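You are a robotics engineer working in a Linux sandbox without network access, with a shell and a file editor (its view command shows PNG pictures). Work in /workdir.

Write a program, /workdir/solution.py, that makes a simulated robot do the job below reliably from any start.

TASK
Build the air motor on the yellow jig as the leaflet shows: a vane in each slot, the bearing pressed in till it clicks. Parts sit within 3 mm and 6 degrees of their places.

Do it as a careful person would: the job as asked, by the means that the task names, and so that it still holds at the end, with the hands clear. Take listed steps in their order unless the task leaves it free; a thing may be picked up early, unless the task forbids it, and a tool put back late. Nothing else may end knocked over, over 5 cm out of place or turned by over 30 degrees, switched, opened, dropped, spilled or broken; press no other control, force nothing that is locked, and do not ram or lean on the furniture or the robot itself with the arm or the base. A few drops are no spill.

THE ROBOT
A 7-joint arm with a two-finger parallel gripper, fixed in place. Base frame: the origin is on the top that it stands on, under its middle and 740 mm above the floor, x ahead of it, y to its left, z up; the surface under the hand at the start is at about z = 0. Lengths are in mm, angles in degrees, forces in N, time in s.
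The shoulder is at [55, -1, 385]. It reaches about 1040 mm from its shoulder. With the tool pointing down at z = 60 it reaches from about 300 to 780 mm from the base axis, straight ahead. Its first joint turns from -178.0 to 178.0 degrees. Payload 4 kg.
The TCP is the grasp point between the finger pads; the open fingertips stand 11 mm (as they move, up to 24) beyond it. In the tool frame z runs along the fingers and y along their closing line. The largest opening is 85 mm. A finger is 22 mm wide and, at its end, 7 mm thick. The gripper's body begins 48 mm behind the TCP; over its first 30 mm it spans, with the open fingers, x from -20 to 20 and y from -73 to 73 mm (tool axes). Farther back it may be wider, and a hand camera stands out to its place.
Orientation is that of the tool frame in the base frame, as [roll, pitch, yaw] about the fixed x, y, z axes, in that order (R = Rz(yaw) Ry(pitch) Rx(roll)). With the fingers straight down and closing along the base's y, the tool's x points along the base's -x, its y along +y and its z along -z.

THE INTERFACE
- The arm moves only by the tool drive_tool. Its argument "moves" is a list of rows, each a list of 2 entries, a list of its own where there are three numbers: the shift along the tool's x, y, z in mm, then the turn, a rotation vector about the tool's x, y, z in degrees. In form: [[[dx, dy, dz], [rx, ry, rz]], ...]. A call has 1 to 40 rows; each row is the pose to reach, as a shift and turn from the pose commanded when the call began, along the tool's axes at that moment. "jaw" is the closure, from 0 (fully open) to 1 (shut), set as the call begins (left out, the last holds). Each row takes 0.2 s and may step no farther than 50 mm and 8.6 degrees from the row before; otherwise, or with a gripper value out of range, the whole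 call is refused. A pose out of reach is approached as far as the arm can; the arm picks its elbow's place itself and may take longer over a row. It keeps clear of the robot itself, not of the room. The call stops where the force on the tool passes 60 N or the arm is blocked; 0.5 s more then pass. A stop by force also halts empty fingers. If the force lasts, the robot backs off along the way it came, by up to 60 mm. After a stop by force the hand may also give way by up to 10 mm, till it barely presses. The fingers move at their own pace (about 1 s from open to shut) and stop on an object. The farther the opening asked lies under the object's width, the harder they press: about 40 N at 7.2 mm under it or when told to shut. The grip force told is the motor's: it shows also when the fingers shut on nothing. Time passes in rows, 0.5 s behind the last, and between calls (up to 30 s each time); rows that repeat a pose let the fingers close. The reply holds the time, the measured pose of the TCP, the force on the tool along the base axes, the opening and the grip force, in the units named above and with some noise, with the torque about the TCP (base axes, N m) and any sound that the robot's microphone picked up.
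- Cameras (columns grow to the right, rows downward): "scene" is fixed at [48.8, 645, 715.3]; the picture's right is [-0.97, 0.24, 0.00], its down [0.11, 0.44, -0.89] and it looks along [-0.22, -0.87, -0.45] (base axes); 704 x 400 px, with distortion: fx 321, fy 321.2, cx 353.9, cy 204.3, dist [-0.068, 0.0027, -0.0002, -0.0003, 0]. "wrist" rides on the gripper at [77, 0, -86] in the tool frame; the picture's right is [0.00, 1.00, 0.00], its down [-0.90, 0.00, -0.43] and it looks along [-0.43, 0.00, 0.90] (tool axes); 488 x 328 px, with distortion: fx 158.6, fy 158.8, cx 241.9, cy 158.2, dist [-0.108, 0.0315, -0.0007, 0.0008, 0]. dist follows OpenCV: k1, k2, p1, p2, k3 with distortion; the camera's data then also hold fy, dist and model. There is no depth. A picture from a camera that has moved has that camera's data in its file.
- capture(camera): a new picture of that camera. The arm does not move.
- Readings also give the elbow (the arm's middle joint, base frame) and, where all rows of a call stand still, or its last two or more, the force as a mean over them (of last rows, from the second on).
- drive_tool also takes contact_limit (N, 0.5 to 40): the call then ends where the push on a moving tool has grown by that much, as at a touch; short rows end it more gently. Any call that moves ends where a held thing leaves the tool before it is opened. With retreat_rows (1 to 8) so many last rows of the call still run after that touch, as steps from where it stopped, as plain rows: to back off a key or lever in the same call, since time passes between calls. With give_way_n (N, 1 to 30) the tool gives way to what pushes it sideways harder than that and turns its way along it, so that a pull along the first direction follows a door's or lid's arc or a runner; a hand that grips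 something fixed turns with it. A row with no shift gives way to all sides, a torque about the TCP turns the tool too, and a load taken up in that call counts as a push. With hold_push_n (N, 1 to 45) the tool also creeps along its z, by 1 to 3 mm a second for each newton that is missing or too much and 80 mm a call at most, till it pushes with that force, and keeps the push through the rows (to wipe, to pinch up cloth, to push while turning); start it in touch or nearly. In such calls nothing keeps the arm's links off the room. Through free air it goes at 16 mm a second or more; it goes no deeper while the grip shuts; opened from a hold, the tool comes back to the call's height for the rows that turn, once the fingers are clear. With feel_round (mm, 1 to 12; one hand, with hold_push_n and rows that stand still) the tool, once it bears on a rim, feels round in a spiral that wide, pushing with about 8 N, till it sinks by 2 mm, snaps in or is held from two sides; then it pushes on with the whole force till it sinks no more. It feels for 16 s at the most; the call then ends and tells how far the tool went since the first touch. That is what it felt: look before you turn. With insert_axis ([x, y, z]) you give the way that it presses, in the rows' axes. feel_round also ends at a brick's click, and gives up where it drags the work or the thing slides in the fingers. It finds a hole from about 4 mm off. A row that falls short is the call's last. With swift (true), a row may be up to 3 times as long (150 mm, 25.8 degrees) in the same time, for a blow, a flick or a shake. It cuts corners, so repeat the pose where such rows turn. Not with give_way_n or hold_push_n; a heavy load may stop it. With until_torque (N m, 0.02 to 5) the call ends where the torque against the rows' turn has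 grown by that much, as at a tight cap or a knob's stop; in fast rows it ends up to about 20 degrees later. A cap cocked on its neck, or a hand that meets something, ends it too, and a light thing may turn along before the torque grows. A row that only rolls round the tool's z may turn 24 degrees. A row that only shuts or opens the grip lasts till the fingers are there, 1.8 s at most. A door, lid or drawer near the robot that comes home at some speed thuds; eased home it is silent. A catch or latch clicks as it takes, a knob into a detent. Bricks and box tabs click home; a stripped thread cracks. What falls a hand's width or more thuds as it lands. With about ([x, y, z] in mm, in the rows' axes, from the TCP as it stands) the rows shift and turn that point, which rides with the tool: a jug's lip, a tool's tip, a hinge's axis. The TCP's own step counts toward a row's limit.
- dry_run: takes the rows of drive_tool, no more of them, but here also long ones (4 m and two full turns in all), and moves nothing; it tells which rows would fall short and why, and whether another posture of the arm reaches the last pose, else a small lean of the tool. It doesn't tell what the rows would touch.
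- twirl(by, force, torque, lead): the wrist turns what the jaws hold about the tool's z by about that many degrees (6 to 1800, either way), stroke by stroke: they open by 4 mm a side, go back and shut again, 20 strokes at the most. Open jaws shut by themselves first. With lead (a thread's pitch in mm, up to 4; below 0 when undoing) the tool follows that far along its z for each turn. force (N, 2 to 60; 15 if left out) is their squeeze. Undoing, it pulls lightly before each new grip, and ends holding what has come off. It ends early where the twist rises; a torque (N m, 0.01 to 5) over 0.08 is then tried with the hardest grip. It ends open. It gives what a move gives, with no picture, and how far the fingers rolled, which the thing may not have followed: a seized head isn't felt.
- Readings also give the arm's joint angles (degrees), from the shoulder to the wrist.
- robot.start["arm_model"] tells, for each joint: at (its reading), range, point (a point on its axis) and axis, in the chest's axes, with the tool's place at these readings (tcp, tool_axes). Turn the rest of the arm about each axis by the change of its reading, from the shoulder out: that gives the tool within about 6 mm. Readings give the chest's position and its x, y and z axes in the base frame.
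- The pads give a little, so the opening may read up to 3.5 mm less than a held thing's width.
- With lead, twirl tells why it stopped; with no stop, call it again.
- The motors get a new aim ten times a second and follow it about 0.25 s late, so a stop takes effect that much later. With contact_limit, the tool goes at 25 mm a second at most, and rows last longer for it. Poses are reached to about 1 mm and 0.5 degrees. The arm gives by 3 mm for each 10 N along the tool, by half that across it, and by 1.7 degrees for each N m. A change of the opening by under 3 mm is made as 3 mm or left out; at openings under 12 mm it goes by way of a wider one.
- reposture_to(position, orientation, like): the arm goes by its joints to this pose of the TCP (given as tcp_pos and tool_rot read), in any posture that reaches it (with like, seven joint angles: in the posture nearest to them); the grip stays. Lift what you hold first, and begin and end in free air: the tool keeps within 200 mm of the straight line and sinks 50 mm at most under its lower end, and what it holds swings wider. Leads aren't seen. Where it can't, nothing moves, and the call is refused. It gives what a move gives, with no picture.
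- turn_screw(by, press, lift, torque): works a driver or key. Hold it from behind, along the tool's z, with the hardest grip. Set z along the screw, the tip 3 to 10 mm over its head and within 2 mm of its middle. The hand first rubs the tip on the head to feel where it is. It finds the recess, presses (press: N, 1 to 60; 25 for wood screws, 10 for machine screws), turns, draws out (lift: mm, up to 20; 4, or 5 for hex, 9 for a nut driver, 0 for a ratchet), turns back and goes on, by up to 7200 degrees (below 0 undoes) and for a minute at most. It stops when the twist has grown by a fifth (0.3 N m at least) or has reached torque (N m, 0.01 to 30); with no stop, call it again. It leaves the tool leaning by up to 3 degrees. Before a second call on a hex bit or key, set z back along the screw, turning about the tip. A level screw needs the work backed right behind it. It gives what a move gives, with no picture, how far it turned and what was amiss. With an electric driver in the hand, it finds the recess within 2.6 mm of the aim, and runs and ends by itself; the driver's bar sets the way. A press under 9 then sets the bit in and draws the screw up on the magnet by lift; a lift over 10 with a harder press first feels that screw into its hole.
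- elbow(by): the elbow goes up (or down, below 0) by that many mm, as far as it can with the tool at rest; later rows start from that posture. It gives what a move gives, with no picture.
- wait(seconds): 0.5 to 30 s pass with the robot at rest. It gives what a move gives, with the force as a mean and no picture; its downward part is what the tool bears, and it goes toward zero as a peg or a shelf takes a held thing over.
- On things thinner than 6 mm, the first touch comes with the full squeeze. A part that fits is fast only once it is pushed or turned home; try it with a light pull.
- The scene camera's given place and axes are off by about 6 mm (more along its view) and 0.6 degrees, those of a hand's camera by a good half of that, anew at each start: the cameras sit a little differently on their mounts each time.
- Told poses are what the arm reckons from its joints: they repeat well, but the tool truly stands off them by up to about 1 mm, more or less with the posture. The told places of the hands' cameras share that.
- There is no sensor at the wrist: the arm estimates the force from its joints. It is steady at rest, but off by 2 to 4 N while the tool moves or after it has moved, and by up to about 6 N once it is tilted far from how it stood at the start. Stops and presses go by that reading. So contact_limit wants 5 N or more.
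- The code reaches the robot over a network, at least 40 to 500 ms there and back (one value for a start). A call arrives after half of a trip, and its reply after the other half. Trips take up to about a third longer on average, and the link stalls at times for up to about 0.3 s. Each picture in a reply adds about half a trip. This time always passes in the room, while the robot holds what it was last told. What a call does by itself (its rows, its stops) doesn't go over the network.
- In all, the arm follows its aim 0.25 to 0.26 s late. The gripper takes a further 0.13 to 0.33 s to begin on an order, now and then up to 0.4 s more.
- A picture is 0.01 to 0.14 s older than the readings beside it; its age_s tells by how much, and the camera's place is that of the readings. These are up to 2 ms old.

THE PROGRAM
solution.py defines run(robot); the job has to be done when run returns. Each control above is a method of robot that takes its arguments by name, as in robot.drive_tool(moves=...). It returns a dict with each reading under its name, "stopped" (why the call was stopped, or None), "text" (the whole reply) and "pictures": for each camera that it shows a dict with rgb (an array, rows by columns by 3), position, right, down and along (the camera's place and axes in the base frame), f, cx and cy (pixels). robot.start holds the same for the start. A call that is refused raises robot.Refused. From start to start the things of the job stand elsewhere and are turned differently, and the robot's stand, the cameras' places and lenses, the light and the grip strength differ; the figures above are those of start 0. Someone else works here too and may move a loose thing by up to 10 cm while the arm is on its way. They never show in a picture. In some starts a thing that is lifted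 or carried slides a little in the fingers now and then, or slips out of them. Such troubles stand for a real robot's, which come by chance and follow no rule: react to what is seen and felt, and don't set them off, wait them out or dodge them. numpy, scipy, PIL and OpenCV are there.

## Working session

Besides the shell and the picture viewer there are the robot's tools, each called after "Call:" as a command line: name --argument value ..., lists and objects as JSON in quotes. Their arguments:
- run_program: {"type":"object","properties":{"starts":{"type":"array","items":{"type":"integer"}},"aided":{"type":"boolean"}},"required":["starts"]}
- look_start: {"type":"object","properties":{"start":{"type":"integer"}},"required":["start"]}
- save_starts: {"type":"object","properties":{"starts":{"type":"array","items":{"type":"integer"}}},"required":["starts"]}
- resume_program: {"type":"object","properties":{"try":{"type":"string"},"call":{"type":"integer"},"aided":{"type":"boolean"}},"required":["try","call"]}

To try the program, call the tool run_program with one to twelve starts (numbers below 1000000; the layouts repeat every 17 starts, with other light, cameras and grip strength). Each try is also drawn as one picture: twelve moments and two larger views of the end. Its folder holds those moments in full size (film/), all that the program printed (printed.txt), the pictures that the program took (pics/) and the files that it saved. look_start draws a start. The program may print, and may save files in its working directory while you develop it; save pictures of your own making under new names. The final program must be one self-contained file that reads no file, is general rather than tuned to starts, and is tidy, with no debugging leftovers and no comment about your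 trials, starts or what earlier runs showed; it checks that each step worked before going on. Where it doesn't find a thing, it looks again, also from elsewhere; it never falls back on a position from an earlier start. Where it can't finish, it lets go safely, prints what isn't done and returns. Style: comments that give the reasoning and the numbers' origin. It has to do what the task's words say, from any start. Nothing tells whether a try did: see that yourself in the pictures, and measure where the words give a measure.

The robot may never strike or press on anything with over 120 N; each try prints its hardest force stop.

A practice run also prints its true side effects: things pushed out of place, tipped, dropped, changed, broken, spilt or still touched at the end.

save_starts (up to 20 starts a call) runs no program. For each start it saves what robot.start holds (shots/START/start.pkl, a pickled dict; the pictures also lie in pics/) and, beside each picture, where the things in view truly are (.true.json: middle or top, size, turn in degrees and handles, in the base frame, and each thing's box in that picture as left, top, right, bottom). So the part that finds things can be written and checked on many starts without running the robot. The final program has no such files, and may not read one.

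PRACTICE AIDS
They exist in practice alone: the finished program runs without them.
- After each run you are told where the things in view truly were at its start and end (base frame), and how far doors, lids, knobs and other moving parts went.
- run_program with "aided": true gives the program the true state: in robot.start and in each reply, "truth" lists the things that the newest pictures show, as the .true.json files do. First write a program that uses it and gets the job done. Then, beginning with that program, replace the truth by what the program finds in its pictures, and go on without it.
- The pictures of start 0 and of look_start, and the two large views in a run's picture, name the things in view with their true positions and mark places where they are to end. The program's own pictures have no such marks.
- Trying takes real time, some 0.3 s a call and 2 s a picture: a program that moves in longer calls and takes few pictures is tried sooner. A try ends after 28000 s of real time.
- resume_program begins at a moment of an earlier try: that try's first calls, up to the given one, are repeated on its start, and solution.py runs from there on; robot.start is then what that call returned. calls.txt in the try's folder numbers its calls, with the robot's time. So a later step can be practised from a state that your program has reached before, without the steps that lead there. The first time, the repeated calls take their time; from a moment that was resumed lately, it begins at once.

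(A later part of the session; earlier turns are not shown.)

Call:
run_program --starts '[99,96,65,82,80,87,45,77]' --aided true

```text
start 99: the program ran to its end; ended at 563 s after 238 calls; force stops 0; side effects: none; picture: runs/059_start99/film.png
truly, at the start (base frame, mm): slotted rotor middle [571.0, -203.0, 38.0], turned -47.0 degrees; motor cylinder middle [478.0, -27.0, 19.0], turned 165.0 degrees; fibre vane middle [378.0, -304.0, 25.0], turned 19.0 degrees; fibre vane middle [390.0, -338.0, 25.0], turned 19.0 degrees; fibre vane middle [401.0, -372.0, 25.0], turned 19.0 degrees; fibre vane middle [413.0, -406.0, 25.0], turned 19.0 degrees; fibre vane middle [425.0, -440.0, 25.0], turned 19.0 degrees; fibre vane middle [437.0, -474.0, 25.0], turned 19.0 degrees; end plate middle [725.0, -509.0, 8.0], turned 166.0 degrees; rotor bearing middle [679.0, -372.0, 4.0], turned 90.0 degrees; rotor block middle [354.0, 0.0, 15.0], turned -45.0 degrees; leaflet middle [649.0, 75.0, 133.0], turned -39.0 degrees; vane rack middle [407.0, -389.0, 10.0], turned -71.0 degrees
truly, at the end (base frame, mm): slotted rotor middle [452.0, -184.0, 58.0], turned 15.0 degrees; motor cylinder middle [452.0, -184.0, 61.0], turned -45.0 degrees; end plate middle [453.0, -184.0, 88.0], turned -44.0 degrees; rotor bearing middle [453.0, -184.0, 92.0], turned 99.0 degrees; rotor block middle [354.0, 0.0, 15.0], turned -45.0 degrees; vane rack middle [407.0, -389.0, 10.0], turned -71.0 degrees; leaflet middle [649.0, 75.0, 133.0], turned -39.0 degrees
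All parts are in, and the bearing has clicked.

start 96: the program ran to its end; ended at 528 s after 223 calls; force stops 0; side effects: none; picture: runs/059_start96/film.png
truly, at the start (base frame, mm): slotted rotor middle [451.0, 175.0, 38.0], turned 68.0 degrees; motor cylinder middle [291.0, -107.0, 19.0], turned -58.0 degrees; fibre vane middle [590.0, -10.0, 25.0], turned 90.0 degrees; fibre vane middle [626.0, -10.0, 25.0], turned 90.0 degrees; fibre vane middle [662.0, -10.0, 25.0], turned 90.0 degrees; fibre vane middle [698.0, -10.0, 25.0], turned 90.0 degrees; fibre vane middle [734.0, -10.0, 25.0], turned 90.0 degrees; fibre vane middle [770.0, -10.0, 25.0], turned 90.0 degrees; end plate middle [792.0, 176.0, 8.0], turned -160.0 degrees; rotor bearing middle [668.0, -120.0, 4.0], turned 109.0 degrees; vane rack middle [680.0, -10.0, 10.0], turned 0.0 degrees
truly, at the end (base frame, mm): slotted rotor middle [450.0, 40.0, 58.0], turned 121.0 degrees; motor cylinder middle [450.0, 40.0, 61.0], turned 0.0 degrees; end plate middle [450.0, 40.0, 88.0], turned 0.0 degrees; rotor bearing middle [450.0, 40.0, 92.0], turned 142.0 degrees; rotor block middle [250.0, 100.0, 15.0], turned 0.0 degrees; vane rack middle [680.0, -10.0, 10.0], turned 0.0 degrees; leaflet middle [501.0, 369.0, 133.0], turned 4.0 degrees
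All parts are in, and the bearing has clicked.

start 65: the program ran to its end; ended at 751 s after 300 calls; force stops 0; side effects: none; picture: runs/059_start65/film.png
truly, at the start (base frame, mm): slotted rotor middle [571.0, -203.0, 38.0], turned -47.0 degrees; motor cylinder middle [478.0, -27.0, 19.0], turned 165.0 degrees; fibre vane middle [378.0, -304.0, 25.0], turned 19.0 degrees; fibre vane middle [390.0, -338.0, 25.0], turned 19.0 degrees; fibre vane middle [401.0, -372.0, 25.0], turned 19.0 degrees; fibre vane middle [413.0, -406.0, 25.0], turned 19.0 degrees; fibre vane middle [425.0, -440.0, 25.0], turned 19.0 degrees; fibre vane middle [437.0, -474.0, 25.0], turned 19.0 degrees; end plate middle [725.0, -509.0, 8.0], turned 166.0 degrees; rotor bearing middle [679.0, -372.0, 4.0], turned 90.0 degrees; leaflet middle [649.0, 75.0, 133.0], turned -39.0 degrees; rotor block middle [354.0, 0.0, 15.0], turned -45.0 degrees
truly, at the end (base frame, mm): slotted rotor middle [453.0, -183.0, 58.0], turned -164.0 degrees; motor cylinder middle [452.0, -183.0, 61.0], turned -44.0 degrees; end plate middle [453.0, -184.0, 88.0], turned -44.0 degrees; rotor bearing middle [453.0, -184.0, 92.0], turned 97.0 degrees; rotor block middle [354.0, 0.0, 15.0], turned -45.0 degrees; vane rack middle [407.0, -389.0, 10.0], turned -71.0 degrees; leaflet middle [649.0, 75.0, 133.0], turned -39.0 degrees
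All parts are in, and the bearing has clicked.

start 82: the program ran to its end; ended at 697 s after 287 calls; force stops 0; side effects: none; picture: runs/059_start82/film.png
truly, at the start (base frame, mm): slotted rotor middle [571.0, -203.0, 38.0], turned -47.0 degrees; motor cylinder middle [478.0, -27.0, 19.0], turned 165.0 degrees; fibre vane middle [413.0, -406.0, 25.0], turned 19.0 degrees; fibre vane middle [425.0, -440.0, 25.0], turned 19.0 degrees; fibre vane middle [437.0, -474.0, 25.0], turned 19.0 degrees; end plate middle [725.0, -509.0, 8.0], turned 166.0 degrees; rotor bearing middle [679.0, -372.0, 4.0], turned 90.0 degrees; vane rack middle [407.0, -389.0, 10.0], turned -71.0 degrees; rotor block middle [354.0, 0.0, 15.0], turned -45.0 degrees
truly, at the end (base frame, mm): slotted rotor middle [453.0, -183.0, 58.0], turned 75.0 degrees; motor cylinder middle [453.0, -184.0, 61.0], turned -46.0 degrees; end plate middle [453.0, -183.0, 88.0], turned -44.0 degrees; rotor bearing middle [453.0, -183.0, 92.0], turned 97.0 degrees; rotor block middle [354.0, 0.0, 15.0], turned -45.0 degrees; vane rack middle [407.0, -389.0, 10.0], turned -71.0 degrees; leaflet middle [649.0, 75.0, 133.0], turned -39.0 degrees
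All parts are in, and the bearing has clicked.

start 80: the program ran to its end; ended at 655 s after 265 calls; force stops 0; side effects: none; picture: runs/059_start80/film.png
truly, at the start (base frame, mm): slotted rotor middle [597.0, -254.0, 38.0], turned 72.0 degrees; motor cylinder middle [273.0, -223.0, 19.0], turned -160.0 degrees; fibre vane middle [630.0, -470.0, 25.0], turned 55.0 degrees; fibre vane middle [659.0, -490.0, 25.0], turned 55.0 degrees; end plate middle [484.0, -317.0, 8.0], turned -133.0 degrees; rotor bearing middle [413.0, -400.0, 4.0], turned -133.0 degrees; vane rack middle [585.0, -439.0, 10.0], turned -35.0 degrees
truly, at the end (base frame, mm): slotted rotor middle [417.0, -219.0, 58.0], turned 137.0 degrees; motor cylinder middle [417.0, -219.0, 61.0], turned -44.0 degrees; end plate middle [417.0, -219.0, 88.0], turned -44.0 degrees; rotor bearing middle [417.0, -219.0, 92.0], turned -104.0 degrees; rotor block middle [318.0, -35.0, 15.0], turned -45.0 degrees; leaflet middle [629.0, -4.0, 133.0], turned -48.0 degrees; vane rack middle [584.0, -438.0, 10.0], turned -35.0 degrees
All parts are in, and the bearing has clicked.

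start 87: the program ran to its end; ended at 537 s after 238 calls; force stops 0; side effects: none; picture: runs/059_start87/film.png
truly, at the start (base frame, mm): slotted rotor middle [335.0, -153.0, 46.0], turned 58.0 degrees; motor cylinder middle [251.0, -202.0, 19.0], turned 54.0 degrees; fibre vane middle [519.0, -232.0, 25.0], turned 46.0 degrees; fibre vane middle [545.0, -257.0, 25.0], turned 46.0 degrees; fibre vane middle [571.0, -282.0, 25.0], turned 46.0 degrees; fibre vane middle [597.0, -307.0, 25.0], turned 46.0 degrees; fibre vane middle [623.0, -332.0, 25.0], turned 46.0 degrees; fibre vane middle [649.0, -357.0, 25.0], turned 46.0 degrees; end plate middle [366.0, -316.0, 8.0], turned 174.0 degrees; rotor bearing middle [533.0, -64.0, 4.0], turned -140.0 degrees; leaflet middle [538.0, 120.0, 133.0], turned -43.0 degrees; vane rack middle [584.0, -295.0, 10.0], turned -44.0 degrees; rotor block middle [283.0, 0.0, 15.0], turned -45.0 degrees
truly, at the end (base frame, mm): slotted rotor middle [382.0, -184.0, 58.0], turned -167.0 degrees; motor cylinder middle [382.0, -184.0, 61.0], turned -45.0 degrees; end plate middle [382.0, -184.0, 88.0], turned -45.0 degrees; rotor bearing middle [382.0, -184.0, 92.0], turned -44.0 degrees; rotor block middle [283.0, 0.0, 15.0], turned -45.0 degrees; vane rack middle [584.0, -294.0, 10.0], turned -44.0 degrees; leaflet middle [538.0, 120.0, 133.0], turned -43.0 degrees
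All parts are in, and the bearing has clicked.

start 45: the program ran to its end; ended at 2631 s after 1064 calls; force stops 0; side effects: none; picture: runs/059_start45/film.png
truly, at the start (base frame, mm): slotted rotor middle [451.0, 175.0, 38.0], turned 68.0 degrees; motor cylinder middle [291.0, -107.0, 19.0], turned -58.0 degrees; fibre vane middle [590.0, -10.0, 25.0], turned 90.0 degrees; fibre vane middle [626.0, -10.0, 25.0], turned 90.0 degrees; fibre vane middle [662.0, -10.0, 25.0], turned 90.0 degrees; fibre vane middle [698.0, -10.0, 25.0], turned 90.0 degrees; fibre vane middle [734.0, -10.0, 25.0], turned 90.0 degrees; fibre vane middle [770.0, -10.0, 25.0], turned 90.0 degrees; end plate middle [792.0, 176.0, 8.0], turned -160.0 degrees; rotor bearing middle [668.0, -120.0, 4.0], turned 109.0 degrees; vane rack middle [680.0, -10.0, 10.0], turned 0.0 degrees
truly, at the end (base frame, mm): slotted rotor middle [450.0, 40.0, 58.0], turned -58.0 degrees; motor cylinder middle [450.0, 40.0, 61.0], turned 0.0 degrees; end plate middle [450.0, 40.0, 88.0], turned 1.0 degrees; rotor bearing middle [450.0, 40.0, 92.0], turned 128.0 degrees; rotor block middle [250.0, 100.0, 15.0], turned 0.0 degrees; vane rack middle [680.0, -10.0, 10.0], turned 0.0 degrees; leaflet middle [501.0, 369.0, 133.0], turned 4.0 degrees
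All parts are in, and the bearing has clicked.

start 77: the program ran to its end; ended at 647 s after 274 calls; force stops 0; side effects: none; picture: runs/059_start77/film.png
truly, at the start (base frame, mm): slotted rotor middle [591.0, -278.0, 18.0], turned -124.0 degrees; motor cylinder middle [362.0, -192.0, 19.0], turned 38.0 degrees; fibre vane middle [507.0, -423.0, 25.0], turned 78.0 degrees; fibre vane middle [543.0, -430.0, 25.0], turned 78.0 degrees; fibre vane middle [578.0, -438.0, 25.0], turned 78.0 degrees; fibre vane middle [613.0, -445.0, 25.0], turned 78.0 degrees; fibre vane middle [648.0, -453.0, 25.0], turned 78.0 degrees; fibre vane middle [684.0, -460.0, 25.0], turned 78.0 degrees; end plate middle [504.0, -118.0, 8.0], turned 16.0 degrees; rotor bearing middle [695.0, -311.0, 4.0], turned 74.0 degrees; leaflet middle [742.0, -25.0, 133.0], turned -40.0 degrees; rotor block middle [389.0, -35.0, 15.0], turned -45.0 degrees; vane rack middle [596.0, -441.0, 10.0], turned -12.0 degrees
truly, at the end (base frame, mm): slotted rotor middle [488.0, -219.0, 58.0], turned -165.0 degrees; motor cylinder middle [488.0, -219.0, 61.0], turned -45.0 degrees; end plate middle [489.0, -219.0, 88.0], turned -46.0 degrees; rotor bearing middle [489.0, -219.0, 92.0], turned 62.0 degrees; rotor block middle [389.0, -35.0, 15.0], turned -45.0 degrees; vane rack middle [595.0, -441.0, 10.0], turned -12.0 degrees; leaflet middle [742.0, -25.0, 133.0], turned -40.0 degrees
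All parts are in, and the bearing has clicked.
```

```bash
cd /workdir && cat dev/sum.py && python3 dev/sum.py 059 | cut -c1-220 | head -120; for d in runs/059_*; do echo $d; grep -c RESYNC $d/log.txt; grep PRINT $d/log.txt | cut -c1-120; done
```

```text
import sys,glob,re
for d in sorted(glob.glob(f'runs/{sys.argv[1]}_*')):
    o=[]
    for l in open(d+'/log.txt'):
        n=l[1:l.index(']')]
        if 'PRINT' in l: o.append(n+':'+l.split('PRINT')[1].strip().replace('trying again: ','!').replace('the ','')[:34])
        elif 'DROP' in l: o.append('DROP'+l.split('at')[1].strip())
        elif 'left the tool' in l: o.append('SLIP')
        elif 'measure vane' in l:
            m=re.search(r'\[([^\]]*)\] \S+ share (\S+) (tilt \d+ roll \d+)?',l.split('measure vane')[1]); t=re.search(r'true-est \[([^\]]*)\]',l)
            o.append('V(z%.0f %s %s e%s)'%(float(m[1].split()[2]),m[2],(m[3] or '').replace('tilt ','t').replace(' roll ','r'),'%.0f'%sum(float(x)**2 for x in t[1].split())**.5 if t else '?'))
        elif 'route vane' in l: o.append('w'+l.split(' w ')[1].split('.')[0]+'>'+l.split('to [')[1].split(']')[0].split()[2].split('.')[0])
        elif '] tap (' in l and float(re.search(r'left (\S+)',l)[1])>5: o.append('x')
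        elif 'survey {' in l: o.append('S')
    s=re.sub(r'(( \S+)\2{2,})',lambda m:m[2]+'*%d'%(len(m[1])//len(m[2])),' '+' '.join(o))
    print(d[5:],s[:int(sys.argv[2]) if len(sys.argv)>2 else 900])
059_start45  S w3>49 w3>49 SLIP 34:!stopped in row 6: held thing left V(z25 0.29  e36) S V(z2 0.90 t90r0 e2) w10>1 V(z2 0.96 t90r0 e2) w10>109 63:!fingers met something on way to v V(z2 0.90 t90r0 e2) V(z2 0.96 t90r0 e2)
059_start65  S 27:!cylinder doesn't go in w3>49*6 76:All parts are in, and bearing has 
059_start77  S w3>49 SLIP 33:!stopped in row 5: held thing left V(z25 0.90  e1) w3>49*4 w10>71 w10>71 72:All parts are in, and bearing has 
059_start80  S 23:!fingers didn't shut on cylinder S w3>49*4 w10>71 w10>71 76:All parts are in, and bearing has 
059_start82  S w3>49*5 w10>71 78:All parts are in, and bearing has 
059_start87  S w3>49*4 x w3>49 w10>71 66:All parts are in, and bearing has 
059_start96  S w3>49*4 w10>71 w10>71 62:All parts are in, and bearing has 
059_start99  S w3>49*4 w10>71 w10>71 66:All parts are in, and bearing has 
runs/059_start45
18
[34] PRINT trying again: stopped in row 6: the held thing left the tool; the commanded pose is now the measured one
[63] PRINT trying again: the fingers met something on the way to the vane
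[96] PRINT trying again: stopped in row 19: the held thing left the tool; the commanded pose is now the measured one
[254] PRINT trying again: the arm can't reach that place
[261] PRINT trying again: the arm can't reach that place
[268] PRINT trying again: the arm can't reach that place
[275] PRINT trying again: the arm can't reach that place
[282] PRINT trying again: the arm can't reach that place
[289] PRINT trying again: the arm can't reach that place
[296] PRINT trying again: the arm can't reach that place
[303] PRINT trying again: the arm can't reach that place
[310] PRINT trying again: the arm can't reach that place
[317] PRINT trying again: the arm can't reach that place
[324] PRINT trying again: the arm can't reach that place
[331] PRINT trying again: the arm can't reach that place
[354] PRINT All parts are in, and the bearing has clicked.
runs/059_start65
4
[27] PRINT trying again: the cylinder doesn't go in
[76] PRINT All parts are in, and the bearing has clicked.
runs/059_start77
2
[33] PRINT trying again: stopped in row 5: the held thing left the tool; the commanded pose is now the measured one
[72] PRINT All parts are in, and the bearing has clicked.
runs/059_start80
0
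[23] PRINT trying again: the fingers didn't shut on the cylinder
[76] PRINT All parts are in, and the bearing has clicked.
runs/059_start82
0
[78] PRINT All parts are in, and the bearing has clicked.
runs/059_start87
0
[66] PRINT All parts are in, and the bearing has clicked.
runs/059_start96
2
[62] PRINT All parts are in, and the bearing has clicked.
runs/059_start99
2
[66] PRINT All parts are in, and the bearing has clicked.
```

View /workdir/runs/059_start45/film.png

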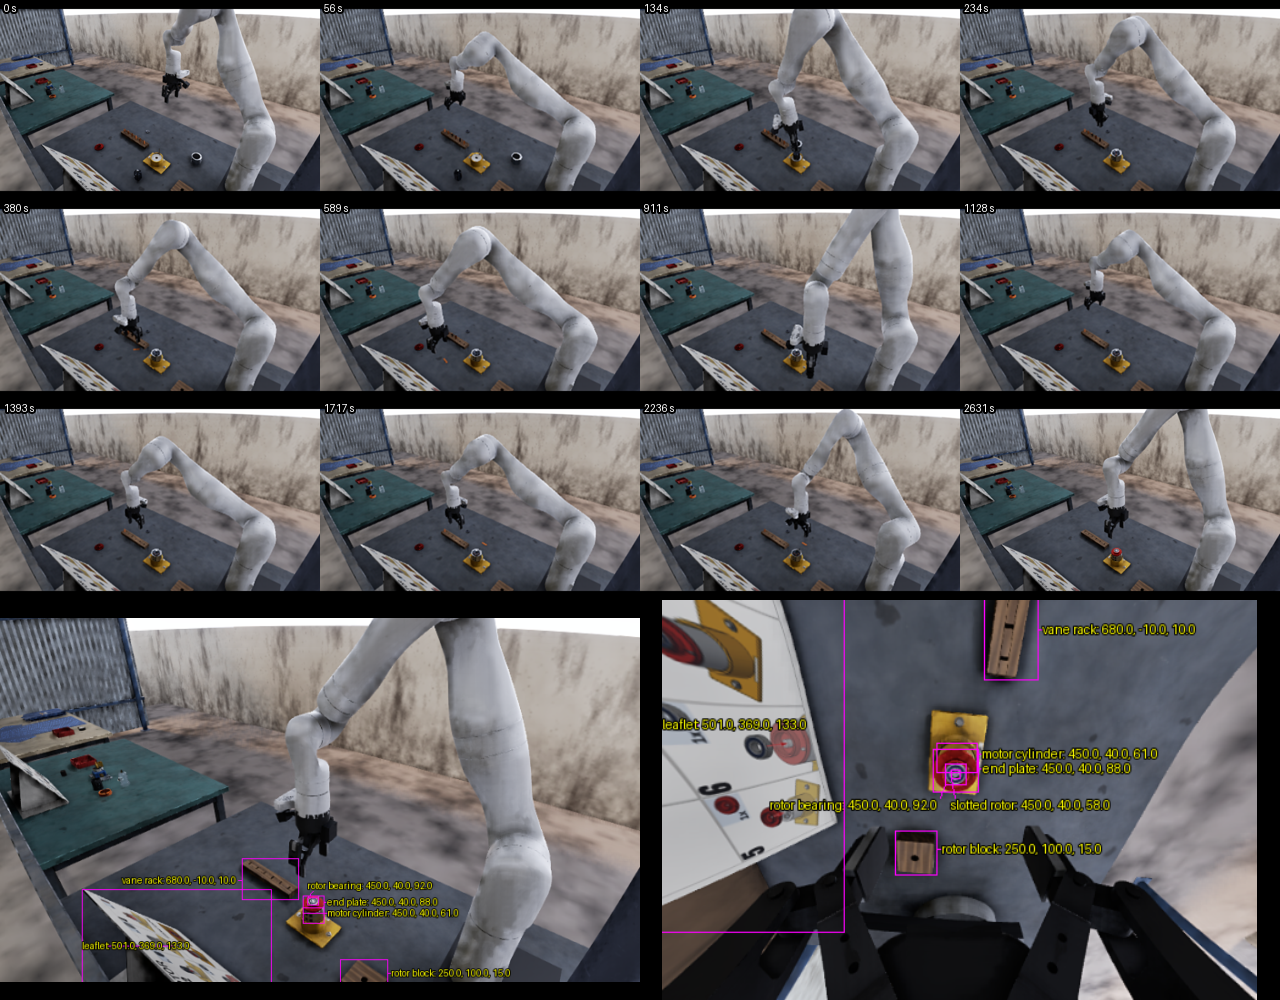

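```bash
cd /workdir && grep -v '  rest' runs/059_start45/log.txt | awk -F'[][]' '$2>=90 && $2<=270' | cut -c1-170 | head -130
```

```text
[90] motor [ 0.4 -0.1] yaw 0.7 share 0.91 litter 0 ['60:12.9', '180:13.2', '300:11.9'] | V 62:12.5 174:13.0 305:13.9
[92] measure rack [679.6 -11.5   0. ] -0.5 share 0.93
[92] route vane w 3.0 14.0 to [443.3  49.6  49.8] [(-90, 0), (-68, 0)]
[92] take: left -0.8 err [ 0.3 -0.7 -0.8] F [-0.1, 1.4, -0.1]
[92]   shut 3.1
[92] tap (0.0, 0.0) z 50 left 0.0 F [0.5 1.2 2.9]
[94] motor [ 0.2 -0.2] yaw 1.1 share 0.81 litter 0 ['61:13.2', '121:13.7', '181:12.9', '301:12.4'] | V 62:12.5 118:13.0 178:13.0 305:13.9
[96] measure rack [679.4 -11.6   0. ] -0.2 share 0.91
[96] route vane w 3.0 14.0 to [462.4  38.7  49.8] [(-89, 0), (-5, 0)]
[96] take: left -0.1 err [-0.3  0.1 -0.1] F [-0.5, 1.2, 0.4]
[96]   shut 3.1
[96]   short: [ 3.8 -3.   2.5] stopped in row 19: the held thing left the tool; the commanded pose is now the measured on [24.3, 36.3, 27.0, 112.2, -26.2, 37.5, 19.0] 
[96] PRINT trying again: stopped in row 19: the held thing left the tool; the commanded pose is now the measured one
[98] motor [ 0.1 -0. ] yaw 1.3 share 0.90 litter 0 ['61:12.7', '121:13.7', '181:13.4', '301:12.4'] | V 62:12.5 118:13.0 178:13.0 305:13.9
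[100] measure rack [679.7 -11.6   0. ] -0.2 share 0.94
[103] measure vane [733.7 -11.8  25. ] 89.8 share 0.32  | true-est [36.3  1.8 -0. ] yaw 0 tilt 0 [0.24, 0.24, 0.15, 0.32]
[111] survey {'end plate': [0.85, 0.52], 'bearing': [0.48, 0.24], 'vane': [0.67, 0.38], 'rack': [0.68, 0.31], 'block': [0.74, 0.48]}
[113]   elbow [16.2, 36.9, 22.7, 108.3, -21.6, 39.0, -66.1] [-0.3 -0.3  0.3]
[114] measure vane [490.4  35.2  11.9] -173.1 share 0.88 tilt 83 roll 0 | true-est [-0.4  0.8 -1.9] yaw 3 tilt 90 [0.88, 0.49, 0.42]
[114] drag [35.  0.  0.] lean 0 left -0.8
[114]   short: [-0.3  0.6  9.9]  [3.7, 55.6, 2.2, 100.6, -4.6, 23.9, -13.2] 
[114]   dragged [ 34.8  -0.9 -10.7] [-1.0, -0.7, -0.7] None
[114]   err [0.3 0.7 0.2]
[116] motor [-0.2 -0.2] yaw 1.2 share 0.88 litter 0 ['61:12.9', '121:13.7', '181:12.9', '301:12.9'] | V 62:12.5 118:13.0 178:13.0 305:13.9
[118] measure rack [679.4 -11.3   0. ] -0.4 share 0.91
[121] measure vane [504.7  20.2  18.1] -2.1 share 0.37 tilt 38 roll 38 | true-est [-11.7  13.8  -8.1] yaw 25 tilt 90 [0.28, 0.37, 0.35]
[129] survey {'end plate': [0.86, 0.5], 'bearing': [0.43, 0.23], 'vane': [0.72, 0.35], 'rack': [0.7, 0.31], 'block': [0.73, 0.48]}
[132] measure vane [493.   33.3   9.5] -157.4 share 0.84 tilt 90 roll 0 | true-est [0.  0.7 0.5] yaw 0 tilt 90 [0.84, 0.4, 0.24]
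[132] drag [33.8  9.1  0. ] lean 0 left -0.2
[132]   short: [ 0.6 -0.7 11.2]  [7.7, 56.1, 6.3, 99.4, -12.1, 25.0, 6.8] 
[132]   dragged [ 34.9   9.9 -11.4] [-1.2, 0.7, 2.6] None
[132]   err [-1.1  0.1 -1.8]
[134] motor [ 0.  -0.2] yaw 1.5 share 0.85 litter 0 ['61:12.9', '121:13.9', '181:12.4', '301:12.7'] | V 62:12.5 118:13.0 178:13.0 305:13.9
[136] measure rack [679.3 -11.4   0. ] -0.3 share 0.98
[139] measure vane [498.9  19.9  19. ] 165.4 share 0.33  | true-est [-5.9 14.1 -9. ] yaw 38 tilt 90 [0.18, 0.29, 0.33]
[147] survey {'end plate': [0.85, 0.51], 'bearing': [0.47, 0.24], 'vane': [0.72, 0.35], 'rack': [0.69, 0.34], 'block': [0.74, 0.47]}
[150] measure vane [493.2  32.5   9.5] 23.0 share 0.90 tilt 90 roll 0 | true-est [-0.2  1.5  0.5] yaw -0 tilt 90 [0.9, 0.39, 0.28]
[150] drag [33.8  9.1  0. ] lean 0 left -0.1
[150]   short: [-0.9  0.8 11. ]  [17.1, 57.9, 22.8, 99.9, -39.7, 30.7, -13.8] 
[150]   dragged [ 33.1   8.4 -11.1] [-4.6, 0.2, 9.6] None
[150]   err [ 0.8  0.3 -3.6]
[152] motor [-0.1 -0.1] yaw 1.2 share 0.88 litter 0 ['61:13.2', '121:13.2', '181:12.4', '301:12.9'] | V 62:12.5 118:13.0 178:13.0 305:13.9
[154] measure rack [679.6 -11.3   0. ] -0.2 share 0.96
[157] measure vane [499.6  18.8  19. ] 164.1 share 0.35  | true-est [-5.6 14.2 -9. ] yaw 40 tilt 90 [0.27, 0.14, 0.35]
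[165] survey {'end plate': [0.86, 0.51], 'bearing': [0.47, 0.23], 'vane': [0.72, 0.35], 'rack': [0.69, 0.34], 'block': [0.74, 0.47]}
[168] measure vane [493.4  32.    9.5] 22.7 share 0.87 tilt 90 roll 0 | true-est [0.6 1.  0.5] yaw 1 tilt 90 [0.87, 0.44, 0.28]
[168] drag [30.3 17.5  0. ] lean -0 left -0.1
[168]   short: [ 0.1 -0.3 11. ]  [22.9, 59.6, 30.6, 100.5, -50.6, 34.7, -6.1] 
[168]   dragged [ 31.4  18.3 -11.1] [-2.7, 0.4, 6.9] None
[168]   err [-0.6 -0.4 -2.3]
[170] motor [-0.1 -0.2] yaw 1.1 share 0.88 litter 0 ['61:12.7', '121:13.7', '181:13.4', '301:12.9'] | V 62:12.5 118:13.0 178:13.0 305:13.9
[172] measure rack [679.7 -11.1   0. ] -0.4 share 0.94
[175] measure vane [499.6  32.4  20.5] 43.9 share 0.44 tilt 67 roll 0 | true-est [ -5.6   0.6 -10.5] yaw -20 tilt 90 [0.44, 0.29, 0.32]
[183] survey {'end plate': [0.85, 0.5], 'bearing': [0.47, 0.23], 'vane': [0.72, 0.37], 'rack': [0.69, 0.33], 'block': [0.74, 0.48]}
[186] measure vane [493.5  32.    9.5] 22.5 share 0.86 tilt 90 roll 0 | true-est [0.5 1.  0.5] yaw 2 tilt 90 [0.86, 0.5, 0.29]
[186]   elbow [13.1, 36.8, 18.8, 107.3, -18.0, 38.9, -69.5] [ 0.2 -0.7  0.3]
[186] drag [30.3 17.5  0. ] lean 0 left -0.1
[186]   short: [-0.1  1.2 11.3]  [6.8, 56.0, 5.5, 100.0, -11.0, 24.6, -38.7] 
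[186]   dragged [ 30.   16.2 -11.4] [-4.1, -2.6, 9.3] None
[186]   err [ 0.8 -0.3 -4. ]
[188] motor [-0.2 -0.1] yaw 1.2 share 0.88 litter 0 ['61:13.2', '121:13.2', '181:12.9', '301:12.7'] | V 62:12.5 118:13.0 178:13.0 305:13.9
[190] measure rack [679.4 -11.    0. ] -0.3 share 0.93
[193] measure vane [499.4  18.6  19. ] 166.0 share 0.34  | true-est [-5.4 14.4 -9. ] yaw 38 tilt 90 [0.24, 0.33, 0.34]
[201] survey {'end plate': [0.85, 0.51], 'bearing': [0.44, 0.25], 'vane': [0.73, 0.37], 'rack': [0.69, 0.35], 'block': [0.74, 0.48]}
[204] measure vane [493.7  31.8   9.5] 23.1 share 0.88 tilt 90 roll 0 | true-est [0.3 1.2 0.5] yaw 1 tilt 90 [0.88, 0.47, 0.23]
[204] drag [30.3 17.5  0. ] lean 0 left 0.0
[204]   short: [-0.5 -0.6 11.2]  [11.0, 56.3, 11.7, 100.1, -22.6, 25.7, -28.8] 
[204]   dragged [ 31.1  17.2 -11.2] [0.4, 0.1, 3.4] None
[204]   err [-0.3 -0.4 -0.5]
[206] motor [-0.2 -0.3] yaw 1.2 share 0.90 litter 0 ['61:13.4', '121:13.9', '181:12.9', '301:12.4'] | V 62:12.5 118:13.0 178:13.0 305:13.9
[208] measure rack [679.5 -11.2   0. ] -0.4 share 0.93
[211] measure vane [499.9  18.4  19. ] 169.9 share 0.38  | true-est [-5.9 14.6 -9. ] yaw 34 tilt 90 [0.38, 0.3, 0.38]
[219] survey {'end plate': [0.86, 0.51], 'bearing': [0.48, 0.24], 'vane': [0.72, 0.36], 'rack': [0.7, 0.33], 'block': [0.74, 0.47]}
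[222] measure vane [493.8  31.6   9.5] 22.8 share 0.87 tilt 90 roll 0 | true-est [0.2 1.4 0.5] yaw 1 tilt 90 [0.87, 0.33, 0.28]
[222] drag [30.3 17.5  0. ] lean -0 left 0.0
[222]   short: [-0.2 -0.2 11.1]  [16.1, 57.3, 19.6, 100.3, -35.5, 28.7, -18.4] 
[222]   dragged [ 30.9  17.  -11.1] [-1.4, -0.5, 4.7] None
[222]   err [-0.3  0.5 -1.2]
[224] motor [-0.  -0.4] yaw 1.2 share 0.92 litter 0 ['61:13.2', '121:13.4', '181:13.2', '301:12.7'] | V 62:12.5 118:13.0 178:13.0 305:13.9
[226] measure rack [679.5 -11.3   0. ] 0.1 share 0.89
[229] measure vane [499.8  18.5  19. ] 165.7 share 0.38  | true-est [-5.8 13.5 -9. ] yaw 38 tilt 90 [0.23, 0.33, 0.38]
[237] survey {'end plate': [0.86, 0.51], 'bearing': [0.47, 0.24], 'vane': [0.72, 0.36], 'rack': [0.69, 0.34], 'block': [0.74, 0.47]}
[240] measure vane [493.5  31.6   9.5] 23.6 share 0.75 tilt 90 roll 0 | true-est [0.5 0.4 0.5] yaw 0 tilt 90 [0.75, 0.37, 0.29]
[240] drag [  9.1 -33.8   0. ] lean 0 left -0.1
[240]   short: [ 0.6 -0.2  5.5]  [13.8, 56.5, 25.4, 105.0, -47.3, 29.6, -1.0] 
[240]   dragged [ 10.5 -32.9  -5.6] [1.0, 2.0, 2.4] None
[240]   err [-0.8  0.2 -0.5]
[242] motor [-0.  -0.1] yaw 1.7 share 0.88 litter 0 ['61:13.4', '121:13.7', '181:12.4', '301:12.7'] | V 62:12.5 118:13.0 178:13.0 305:13.9
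[244] measure rack [679.5 -11.5   0. ] -0.1 share 0.93
[247] measure vane [499.7 -11.8   7.7] -147.9 share 0.90 tilt 71 roll 0 | true-est [ 0.3  1.8 -0.7] yaw -2 tilt 106 [0.9, 0.47, 0.23]
[247] route vane w 10.0 21.0 to [ 527.  -100.9    1.4] [(-57, -4), (15, -4)]
[247] take: left 0.1 err [1.1 0.7 0.1] F [-0.2, -0.2, -0.4]
[247]   shut 10.1
[249] motor [0.1 0. ] yaw 1.1 share 0.88 litter 0 ['61:13.2', '121:13.9', '181:12.2', '301:12.7'] | V 62:12.5 118:13.0 178:13.0 305:13.9
[251] measure rack [679.6 -11.1   0. ] -0.4 share 0.91
[254] measure vane [ 507.3 -102.3    1.5] 90.3 share 0.83 tilt 90 roll 0 | true-est [0.7 1.3 0.5] yaw 2 tilt 90 [0.83, 0.49, 0.25]
[254] route vane w 10.0 21.0 to [462.3  38.9 109. ] [(14, 45), (82, -45)]
[254]   short: [5.4 3.  4.6]  [-67.9, 67.4, -63.6, 145.0, -27.4, -56.5, 74.3] 
[254]   unwind [-15.0, 16.7, -1.3, 90.5, 0.4, 72.9, -0.2] [ 0.1 -0.3  0.5]
[254]   short: [6.1 4.5 5.8]  [-54.5, 50.9, -38.2, 144.9, -3.6, -47.5, 41.9] 
[254]   unwind [-15.0, 16.5, -1.2, 90.9, 0.4, 72.5, -0.1] [-0.  -0.1  0.1]
[254] PRINT trying again: the arm can't reach that place
[256] motor [ 0.  -0.2] yaw 1.3 share 0.87 litter 0 ['61:13.4', '121:13.9', '181:13.2', '301:12.4'] | V 62:12.5 118:13.0 178:13.0 305:13.9
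[258] measure rack [679.7 -11.2   0. ] -0.2 share 0.89
[261] measure vane [ 507.2 -102.5    1.5] 91.3 share 0.95 tilt 90 roll 0 | true-est [0.8 1.5 0.5] yaw 1 tilt 90 [0.95, 0.42, 0.22]
[261] route vane w 10.0 21.0 to [462.3  38.8 109. ] [(15, 45), (82, -45)]
[261]   short: [3.7 3.5 3.6]  [-62.5, 56.9, -49.3, 145.0, -12.5, -48.3, 56.6] 
[261]   unwind [-14.4, 16.5, -0.2, 90.9, -0.1, 72.5, 0.0] [0.1 0.5 0.2]
[261]   short: [5.1 3.5 4.6]  [-54.9, 50.6, -37.4, 145.0, -1.4, -46.8, 41.2] 
[261]   unwind [-15.1, 16.4, -1.2, 91.1, 0.2, 72.3, 0.0] [-0.1  0.5 -0.2]
[261] PRINT trying again: the arm can't reach that place
[263] motor [ 0.3 -0.3] yaw 1.3 share 0.85 litter 0 ['61:13.7', '121:13.9', '181:12.4', '301:12.9'] | V 62:12.5 118:13.0 178:13.0 305:13.9
[265] measure rack [679.6 -11.5   0. ] -0.6 share 0.91
[268] measure vane [ 507.4 -102.7    1.5] 90.8 share 0.88 tilt 90 roll 0 | true-est [0.6 1.7 0.5] yaw 1 tilt 90 [0.88, 0.4, 0.23]
[268] route vane w 10.0 21.0 to [443.6  27.4 109. ] [(15, 45), (-31, -45)]
[268]   short: [9.7 7.5 9.3]  [-17.5, 42.6, 14.1, 144.9, 33.3, -55.5, -6.2] 
[268]   unwind [-16.0, 16.7, -2.3, 90.6, 0.8, 72.8, -0.7] [0.3 0.5 0. ]
[268]   short: [4.4 4.3 4.5]  [-56.5, 51.8, -39.9, 145.0, -4.1, -47.2, 44.2] 
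[268]   unwind [-15.4, 16.6, -1.5, 90.7, 0.3, 72.7, -0.2] [ 0.4  0.1 -0.1]
[268] PRINT trying again: the arm can't reach that place
[270] motor [0.  0.1] yaw 1.4 share 0.91 litter 0 ['61:13.7', '121:13.7', '181:12.9', '301:12.7'] | V 62:12.5 118:13.0 178:13.0 305:13.9
```

```bash
cd /workdir && cat src/40_arm.py; awk -F'[][]' '$2>=322 && $2<=345' runs/059_start45/log.txt | cut -c1-170 | head -70
```

```text
# ---------------------------------------------------------------- the arm

SHOULDER = np.array([60.0, 0.0, 385.0])     # from the arm model, as are the lengths below
WRIST = np.array([0.0, 0.0, -310.0])        # in the tool frame
SAFE_Z = 140.0      # only the leaflet and the back board are higher, even with a part fallen on the motor


def twist_of(pose):
    """About the angle of the last joint: 0 with the camera looking at the robot."""
    return wrap(heading_and_tilt(pose)[0] - bearing_of(pose.p - SHOULDER) - 180.0)


def strain(pose):
    """How awkward a pose is for the arm; infinite if it is out of reach. The wrist gets from
    243 to 735 from the shoulder, and the last joint to 175 degrees; the margins leave the elbow
    some play. Leaning by over 56 degrees, the forearm would come down among the things."""
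    stretch, twist = np.linalg.norm(pose(WRIST) - SHOULDER), twist_of(pose)
    if not 265.0 < stretch < 718.0 or abs(twist) > 145.0 or pose.R[2, 2] > -0.55:
        return np.inf
    return (twist / 80.0) ** 2 + max(stretch - 680.0, 300.0 - stretch, 0.0) / 15.0


def within_reach(pose):
    return np.isfinite(strain(pose))


def drawn_in(pose):
    """The pose, moved towards or away from the robot if the wrist is too far or too near."""
    wrist = pose(WRIST) - SHOULDER
    level = np.sqrt(max(np.clip(np.linalg.norm(wrist), 260.0, 724.0) ** 2 - wrist[2] ** 2, 0.0))
    return pose.shifted((level - np.hypot(*wrist[:2])) * towards(bearing_of(wrist)))


def viewpoint(point, distance, twist, tilt, ahead=0.0):
    """The tool's pose that has a point at this distance from the camera, `ahead` degrees
    past the picture's middle towards the fingers."""
    heading = bearing_of(point - SHOULDER) + 180.0 + twist
    axes = hand((0, 0, 0), heading, tilt).R
    ray = turn("y", -ahead) @ CAMERA_AXES[2]
    return Pose(point - axes @ (CAMERA_AT + distance * ray), axes)


def rows(start, goal, step, spin=None, bend=0.0):
    """Poses from start to goal, along an arc round the robot so as not to cut close to it.
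    `spin` picks the way round for the heading, and `bend` swerves to one side.
    If the turning takes longer than the way, it gets a head start."""
    if spin is None:
        spin = wrap(heading_and_tilt(goal)[0] - heading_and_tilt(start)[0])
    lean = rotation_vector(start.R.T @ turn("z", -spin) @ goal.R)
    swing = wrap(bearing_of(goal.p - SHOULDER) - bearing_of(start.p - SHOULDER))
    first, last = start.p - SHOULDER, turn("z", -swing) @ (goal.p - SHOULDER)
    way = np.linalg.norm([*(last - first), np.pi * bend,
                          np.radians(swing) * max(np.hypot(*first[:2]), np.hypot(*last[:2]))])
    moving = int(way / step - 1e-6) + 1
    count = max(moving, int((abs(spin) + np.linalg.norm(lean)) / 8.0) + 1)
    swerve, poses = bend * towards(bearing_of(goal.p - start.p) + 90.0), []
    for left in range(count - 1, -1, -1):
        gone, turned = max(1.0 - left / moving, 0.0), 1.0 - left / count
        poses.append(Pose(
            SHOULDER + turn("z", gone * swing) @ (first + gone * (last - first)) + np.sin(np.pi * gone) * swerve,
            turn("z", turned * spin) @ start.R @ rotation(turned * lean)))
    return poses


class Arm:
    """Moves the robot by poses in the base frame and keeps its latest readings."""

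    def __init__(self, robot):
        self.robot = robot
        self.mount = np.zeros(6)
        self.load = np.zeros((0, 3))    # the corners of what is held, in the tool frame
        self.tall = []                  # the solids that are known to stand higher than SAFE_Z
        self.note(robot.start)
        self.aim = self.pose            # the commanded pose, which rows count from

    def note(self, reply):
        self.reply = reply
        self.opening = reply["gripper_width"]
        self.pose = Pose(reply["tcp_pos"],
                         Rotation.from_euler("xyz", reply["tool_rot"], degrees=True).as_matrix())

    def order(self, control, **arguments):
        try:
            self.note(control(**arguments))
        except self.robot.Refused as refusal:
            raise Trouble("the robot refused: %s" % refusal) from None

    def drive(self, poses, **options):
        """Runs rows through these poses. Tells whether it came to the last one."""
        # 20 rows turn by less than a half turn, so their rotation vectors don't wrap.
        # The short call comes first, so that the pause between calls isn't near the goal.
        for end in range(len(poses) % 20 or 20, len(poses) + 1, 20):
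            part = poses[max(end - 20, 0):end]
            steps = [self.aim.inverse() @ pose for pose in part]
            self.order(self.robot.drive_tool, **options,
                       moves=[[step.p.tolist(), rotation_vector(step.R).tolist()] for step in steps])
            if self.reply["stopped"] or differ(self.pose, part[-1], 5.0, 3.0):
                if 'changed by as much' not in (self.reply["stopped"] or ''): log('  short:', (part[-1].inverse() @ self.pose).p, (self.reply["stopped"] or '')[:90], self.reply['joint angles'], self.reply.get('heard', ''))  # dev
                self.aim = self.pose
                return False
            self.aim = part[-1]
        return True

    def move(self, goal, step=20.0, **options):
        """Goes to a pose nearby; a last still row lets the arm come to rest."""
        return self.drive(rows(self.aim, goal, step) + [goal], **options)

    def raised(self, pose, floor=SAFE_Z):
        """The pose, lifted if need be till the hand and its load are above the floor,
        which is a height or a list of solids."""
        points = pose(np.vstack([hand_points(0.0, round(self.opening)), self.load]))
        rise = floor - points[:, 2].min() if np.isscalar(floor) else rise_over(points, floor)
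        return pose.shifted(max(rise, 0.0) * UP)

    def across(self, goal, floor, step, bend=0.0):
        """The poses that lead up and across to over a goal, with the last joint kept off its stops."""
        start, last_joint = self.aim, self.reply["joint angles"][6]
        spin = (twist_of(goal) - last_joint - wrap(twist_of(start) - last_joint)
                + wrap(bearing_of(goal.p - SHOULDER) - bearing_of(start.p - SHOULDER)))
        return [drawn_in(self.raised(self.raised(pose, floor), self.tall))
                for pose in [start] + rows(start, goal, step, spin, bend)]

    def follow(self, way_of, floor, step, **options):
        """Goes through the poses that way_of() gives, from a good posture."""
        self.keep_posture(floor)
        for _ in range(2):
            way = [self.aim] + way_of()
            if self.drive([row for a, b in zip(way, way[1:] + way[-1:]) for row in rows(a, b, step)], **options):
                log('  rest', self.pose.p - self.aim.p, round(np.linalg.norm(rotation_vector(self.pose.R.T @ self.aim.R)), 1), 'RESYNC' * int(differ(self.pose, self.aim, 1.5, 1.5)))  # dev
                # At rest in free air the tool is within about 1 of the commanded pose. If it seems
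                # not to be, a push has left that pose beyond the measured one, and `aim` is wrong.
                if differ(self.pose, self.aim, 1.5, 1.5):
                    self.aim = self.pose
                return
            if self.reply["stopped"]:
                raise Trouble(self.reply["stopped"])
            self.unwind()       # a joint has run into its stop
        raise Trouble("the arm can't reach that place")

    def travel(self, goal, floor=SAFE_Z, **options):
        """Goes up, across and down to a pose."""
        self.follow(lambda: self.across(goal, floor, 30.0) + [goal], floor, 35.0, **options)

    def carry(self, goal, solids):
        """Brings the load over a goal. It goes slowly, and by the lowest way round and over
        the solids, so that a part that slips out neither tumbles nor rolls far."""
        def lowest_way():
            low = goal.at_height(min(goal.p[2], self.aim.p[2]))
            ways = [self.across(low, solids, 16.0, bend) for bend in (0, 40, -40, 80, -80, 120, -120)]
            return min(ways, key=lambda way: sum(pose.p[2] - low.p[2] + 500.0 * (not within_reach(pose))
                                                 for pose in way))
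        self.follow(lowest_way, solids, 21.0)

    def keep_posture(self, floor):
        """The arm picks its own posture, and that drifts: the elbow sinks to one side, and
        a strong lean of the hand can flip the wrist over."""
        sideways = np.cross(UP, towards(bearing_of(self.pose(WRIST) - SHOULDER)))
        if abs((self.reply["elbow"] - SHOULDER) @ sideways) > 170.0:
            self.move(self.raised(self.aim, floor))
            self.order(self.robot.elbow, by=400.0)
            log('  elbow', self.reply['joint angles'], self.pose.p - self.aim.p)  # dev
        if abs(self.reply["joint angles"][4]) > 125.0:
            self.unwind()

    def unwind(self):
        """Takes the plain posture. The tool may sink by 50 and stray by 200 on the way,
        so this is done well above the leaflet, whose top is at 270."""
        self.move(drawn_in(self.raised(self.aim, 340.0)))
        outward = bearing_of(self.aim.p - SHOULDER)
        plain = hand(SHOULDER + 420.0 * towards(outward), outward + 180.0)
        self.order(self.robot.reposture_to, position=plain.p.tolist(), like=[outward, 20, 0, 100, 0, 60, 0],
                   orientation=Rotation.from_matrix(plain.R).as_euler("xyz", degrees=True).tolist())
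        self.aim = self.pose if self.reply["stopped"] else plain
        log('  unwind', self.reply['joint angles'], self.pose.p - self.aim.p)  # dev

    def lower(self, goal, limit=7.0):
        """Goes over a pose and down to it, but stops at a touch. Tells how far above it the tool is."""
        over = goal.at_height(self.aim.p[2])
        self.drive(rows(self.aim, over, 5.0) + [over] + rows(over, goal, 5.0) + [goal], contact_limit=limit)
        return self.pose.p[2] - goal.p[2]

    def lift(self, by):
        return self.move(self.aim.shifted(by * UP))

    def feel_round(self, radius, push):
        """Lets the hand search for a hole under what it holds, and push it in."""
        self.drive([self.aim] * 2, hold_push_n=push, feel_round=radius,
                   insert_axis=(-self.aim.R[2]).tolist())
        log('  felt:', [l for l in self.reply['text'].split('\n') if 'since' in l or 'feel' in l or 'felt' in l][:1])  # dev
        self.aim = self.pose

    def wipe(self, way, push):
        """Moves level by `way`, bearing down all along."""
        self.move(self.aim.shifted(way), 5.0, hold_push_n=push, insert_axis=(-self.aim.R[2]).tolist())
        self.aim = self.pose

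    def jaws(self, opening):
        self.drive([self.aim], jaw=closure(opening))

    def look(self):
        picture = self.robot.capture(camera="wrist")["pictures"]["wrist"]
        return View(picture, self.pose.p, self.opening, self.mount)


def closure(opening):
    return float(np.clip(1 - opening / JAW_SPAN, 0, 1))
[322]   rest [-0.4 -0.1 -0.3] 0.2 
[323]   rest [-0.3  0.2 -0.2] 0.1 
[324] measure vane [ 507.2 -102.5    1.5] 91.3 share 0.95 tilt 90 roll 0 | true-est [0.8 1.5 0.5] yaw 1 tilt 90 [0.95, 0.38, 0.21]
[324] route vane w 10.0 21.0 to [462.4  38.8 109. ] [(15, 45), (82, -45)]
[324]   short: [4.2 3.1 3.7]  [-62.1, 56.7, -49.2, 145.0, -13.0, -48.6, 56.4] 
[324]   unwind [-14.9, 16.6, -1.1, 90.6, 0.3, 72.8, 0.0] [ 0.4 -0.   0.3]
[324]   short: [4.5 3.9 4.4]  [-55.1, 50.7, -37.8, 145.0, -2.0, -46.7, 41.7] 
[324]   unwind [-14.9, 16.7, -0.8, 90.7, 0.1, 72.7, 0.4] [-0.   0.1 -0.5]
[324] PRINT trying again: the arm can't reach that place
[324]   rest [-0.1  0.  -0.1] 0.2 
[325]   rest [-0.2 -0.2 -0.2] 0.3 
[326] motor [ 0. -0.] yaw 1.5 share 0.90 litter 0 ['61:13.4', '121:13.9', '181:13.2', '301:12.7'] | V 62:12.5 118:13.0 178:13.0 305:13.9
[326]   rest [-0.3  0.2 -0. ] 0.2 
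[327]   rest [-0.2 -0.2 -0.4] 0.2 
[328] measure rack [679.4 -11.4   0. ] -0.4 share 0.94
[328]   rest [-0.4 -0.3  0.4] 0.2 
[329]   rest [-0.2  0.9  0. ] 0.1 
[330]   rest [-0.3  0.3 -0.2] 0.2 
[331] measure vane [ 507.3 -102.4    1.5] 90.9 share 0.93 tilt 90 roll 0 | true-est [0.7 1.4 0.5] yaw 1 tilt 90 [0.93, 0.41, 0.22]
[331] route vane w 10.0 21.0 to [462.3  38.9 109. ] [(15, 45), (82, -45)]
[331]   short: [9.8 6.9 9.7]  [-18.9, 42.6, 11.5, 145.1, 31.1, -54.9, -3.9] 
[331]   unwind [-15.3, 16.5, -1.2, 90.9, 0.2, 72.4, 0.2] [ 0.2  0.2 -0.1]
[331]   short: [4.6 3.9 5.3]  [-56.4, 51.8, -39.9, 144.9, -4.0, -46.9, 44.2] 
[331]   unwind [-14.9, 16.4, -1.0, 91.0, 0.2, 72.3, 0.2] [-0.3  0.4  0.1]
[331] PRINT trying again: the arm can't reach that place
[331]   rest [-0.4 -0.2 -0.6] 0.2 
[332]   rest [-0.3  0.1 -0.3] 0.2 
[333] motor [ 0.1 -0.4] yaw 1.5 share 0.90 litter 0 ['61:13.2', '121:13.9', '181:12.9', '301:12.7'] | V 62:12.5 118:13.0 178:13.0 305:13.9
[333]   rest [-0.1  0.1 -0.5] 0.2 
[334]   rest [ 0.2  0.1 -0.4] 0.2 
[335] measure rack [679.6 -11.3   0. ] -0.4 share 0.99
[335]   rest [-0.1 -0.6  0. ] 0.1 
[336]   rest [-0.5 -0.6 -0.3] 0.2 
[337]   rest [-0.1  0.2  0.2] 0.1 
[338] measure vane [ 507.3 -102.8    1.5] 92.4 share 0.90 tilt 90 roll 0 | true-est [0.7 1.8 0.5] yaw -0 tilt 90 [0.9, 0.42, 0.21]
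[338] route vane w 10.0 21.0 to [443.5  27.3 109. ] [(16, 45), (-31, -45)]
[338]   rest [ 0.8 -0.4  0.2] 0.3 
[338] take: left 0.7 err [ 0.3 -0.3  0.7] F [1.6, 1.2, 0.9]
[338]   shut 10.1
[338]   elbow [-55.8, 79.9, -31.4, 139.5, 7.3, -63.7, 54.8] [-0.1 -0.1 -0.3]
[338]   rest [ 0.2 -0.6 -0.2] 0.1 
[338] tap (0.0, 0.0) z 109 left -0.1 F [-0.1  1.5  0.9]
[338]   rest [-0.3  0.6  0.1] 0.0 
[339]   rest [-0.3 -0.2 -1.2] 0.2 
[340] motor [0. 0.] yaw 1.4 share 0.91 litter 0 ['61:13.4', '121:14.2', '181:12.7', '241:12.7', '301:12.9'] | V 62:12.5 118:13.0 178:13.0 238:13.9 305:13.9
[340]   rest [ 0.2 -0.1 -0.1] 0.1 
[341]   rest [ 0.2  0.6 -0.2] 0.2 
[342] measure rack [679.7 -11.    0. ] -0.3 share 0.89
[342] route vane w 3.0 14.0 to [462.3  38.9  49.8] [(-89, 0), (-4, 0)]
[342]   rest [-0.   0.  -0.2] 0.1 
[342] take: left 0.2 err [0.5 0.7 0.2] F [-0.3, 0.4, -0.3]
[342]   shut 3.1
[342]   rest [0.4 0.2 0. ] 0.2 
[342] tap (0.0, 0.0) z 50 left -0.2 F [-0.6 -0.9 -0.3]
[342]   rest [ 0.6 -0.2 -0.4] 0.1 
[343]   rest [-0.5 -0.  -0.1] 0.2 
[344] motor [-0.   0.1] yaw 1.3 share 0.91 litter 0 ['1:12.4', '61:12.4', '121:13.4', '181:13.4', '241:12.4', '301:12.7'] | V 6:12.0 62:12.5 118:13.0 178:13.0 238:13.9 30
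[344]   rest [0.1 0.8 0. ] 0.1 
[345]   rest [ 0.1 -0.2 -0.2] 0.3 
```

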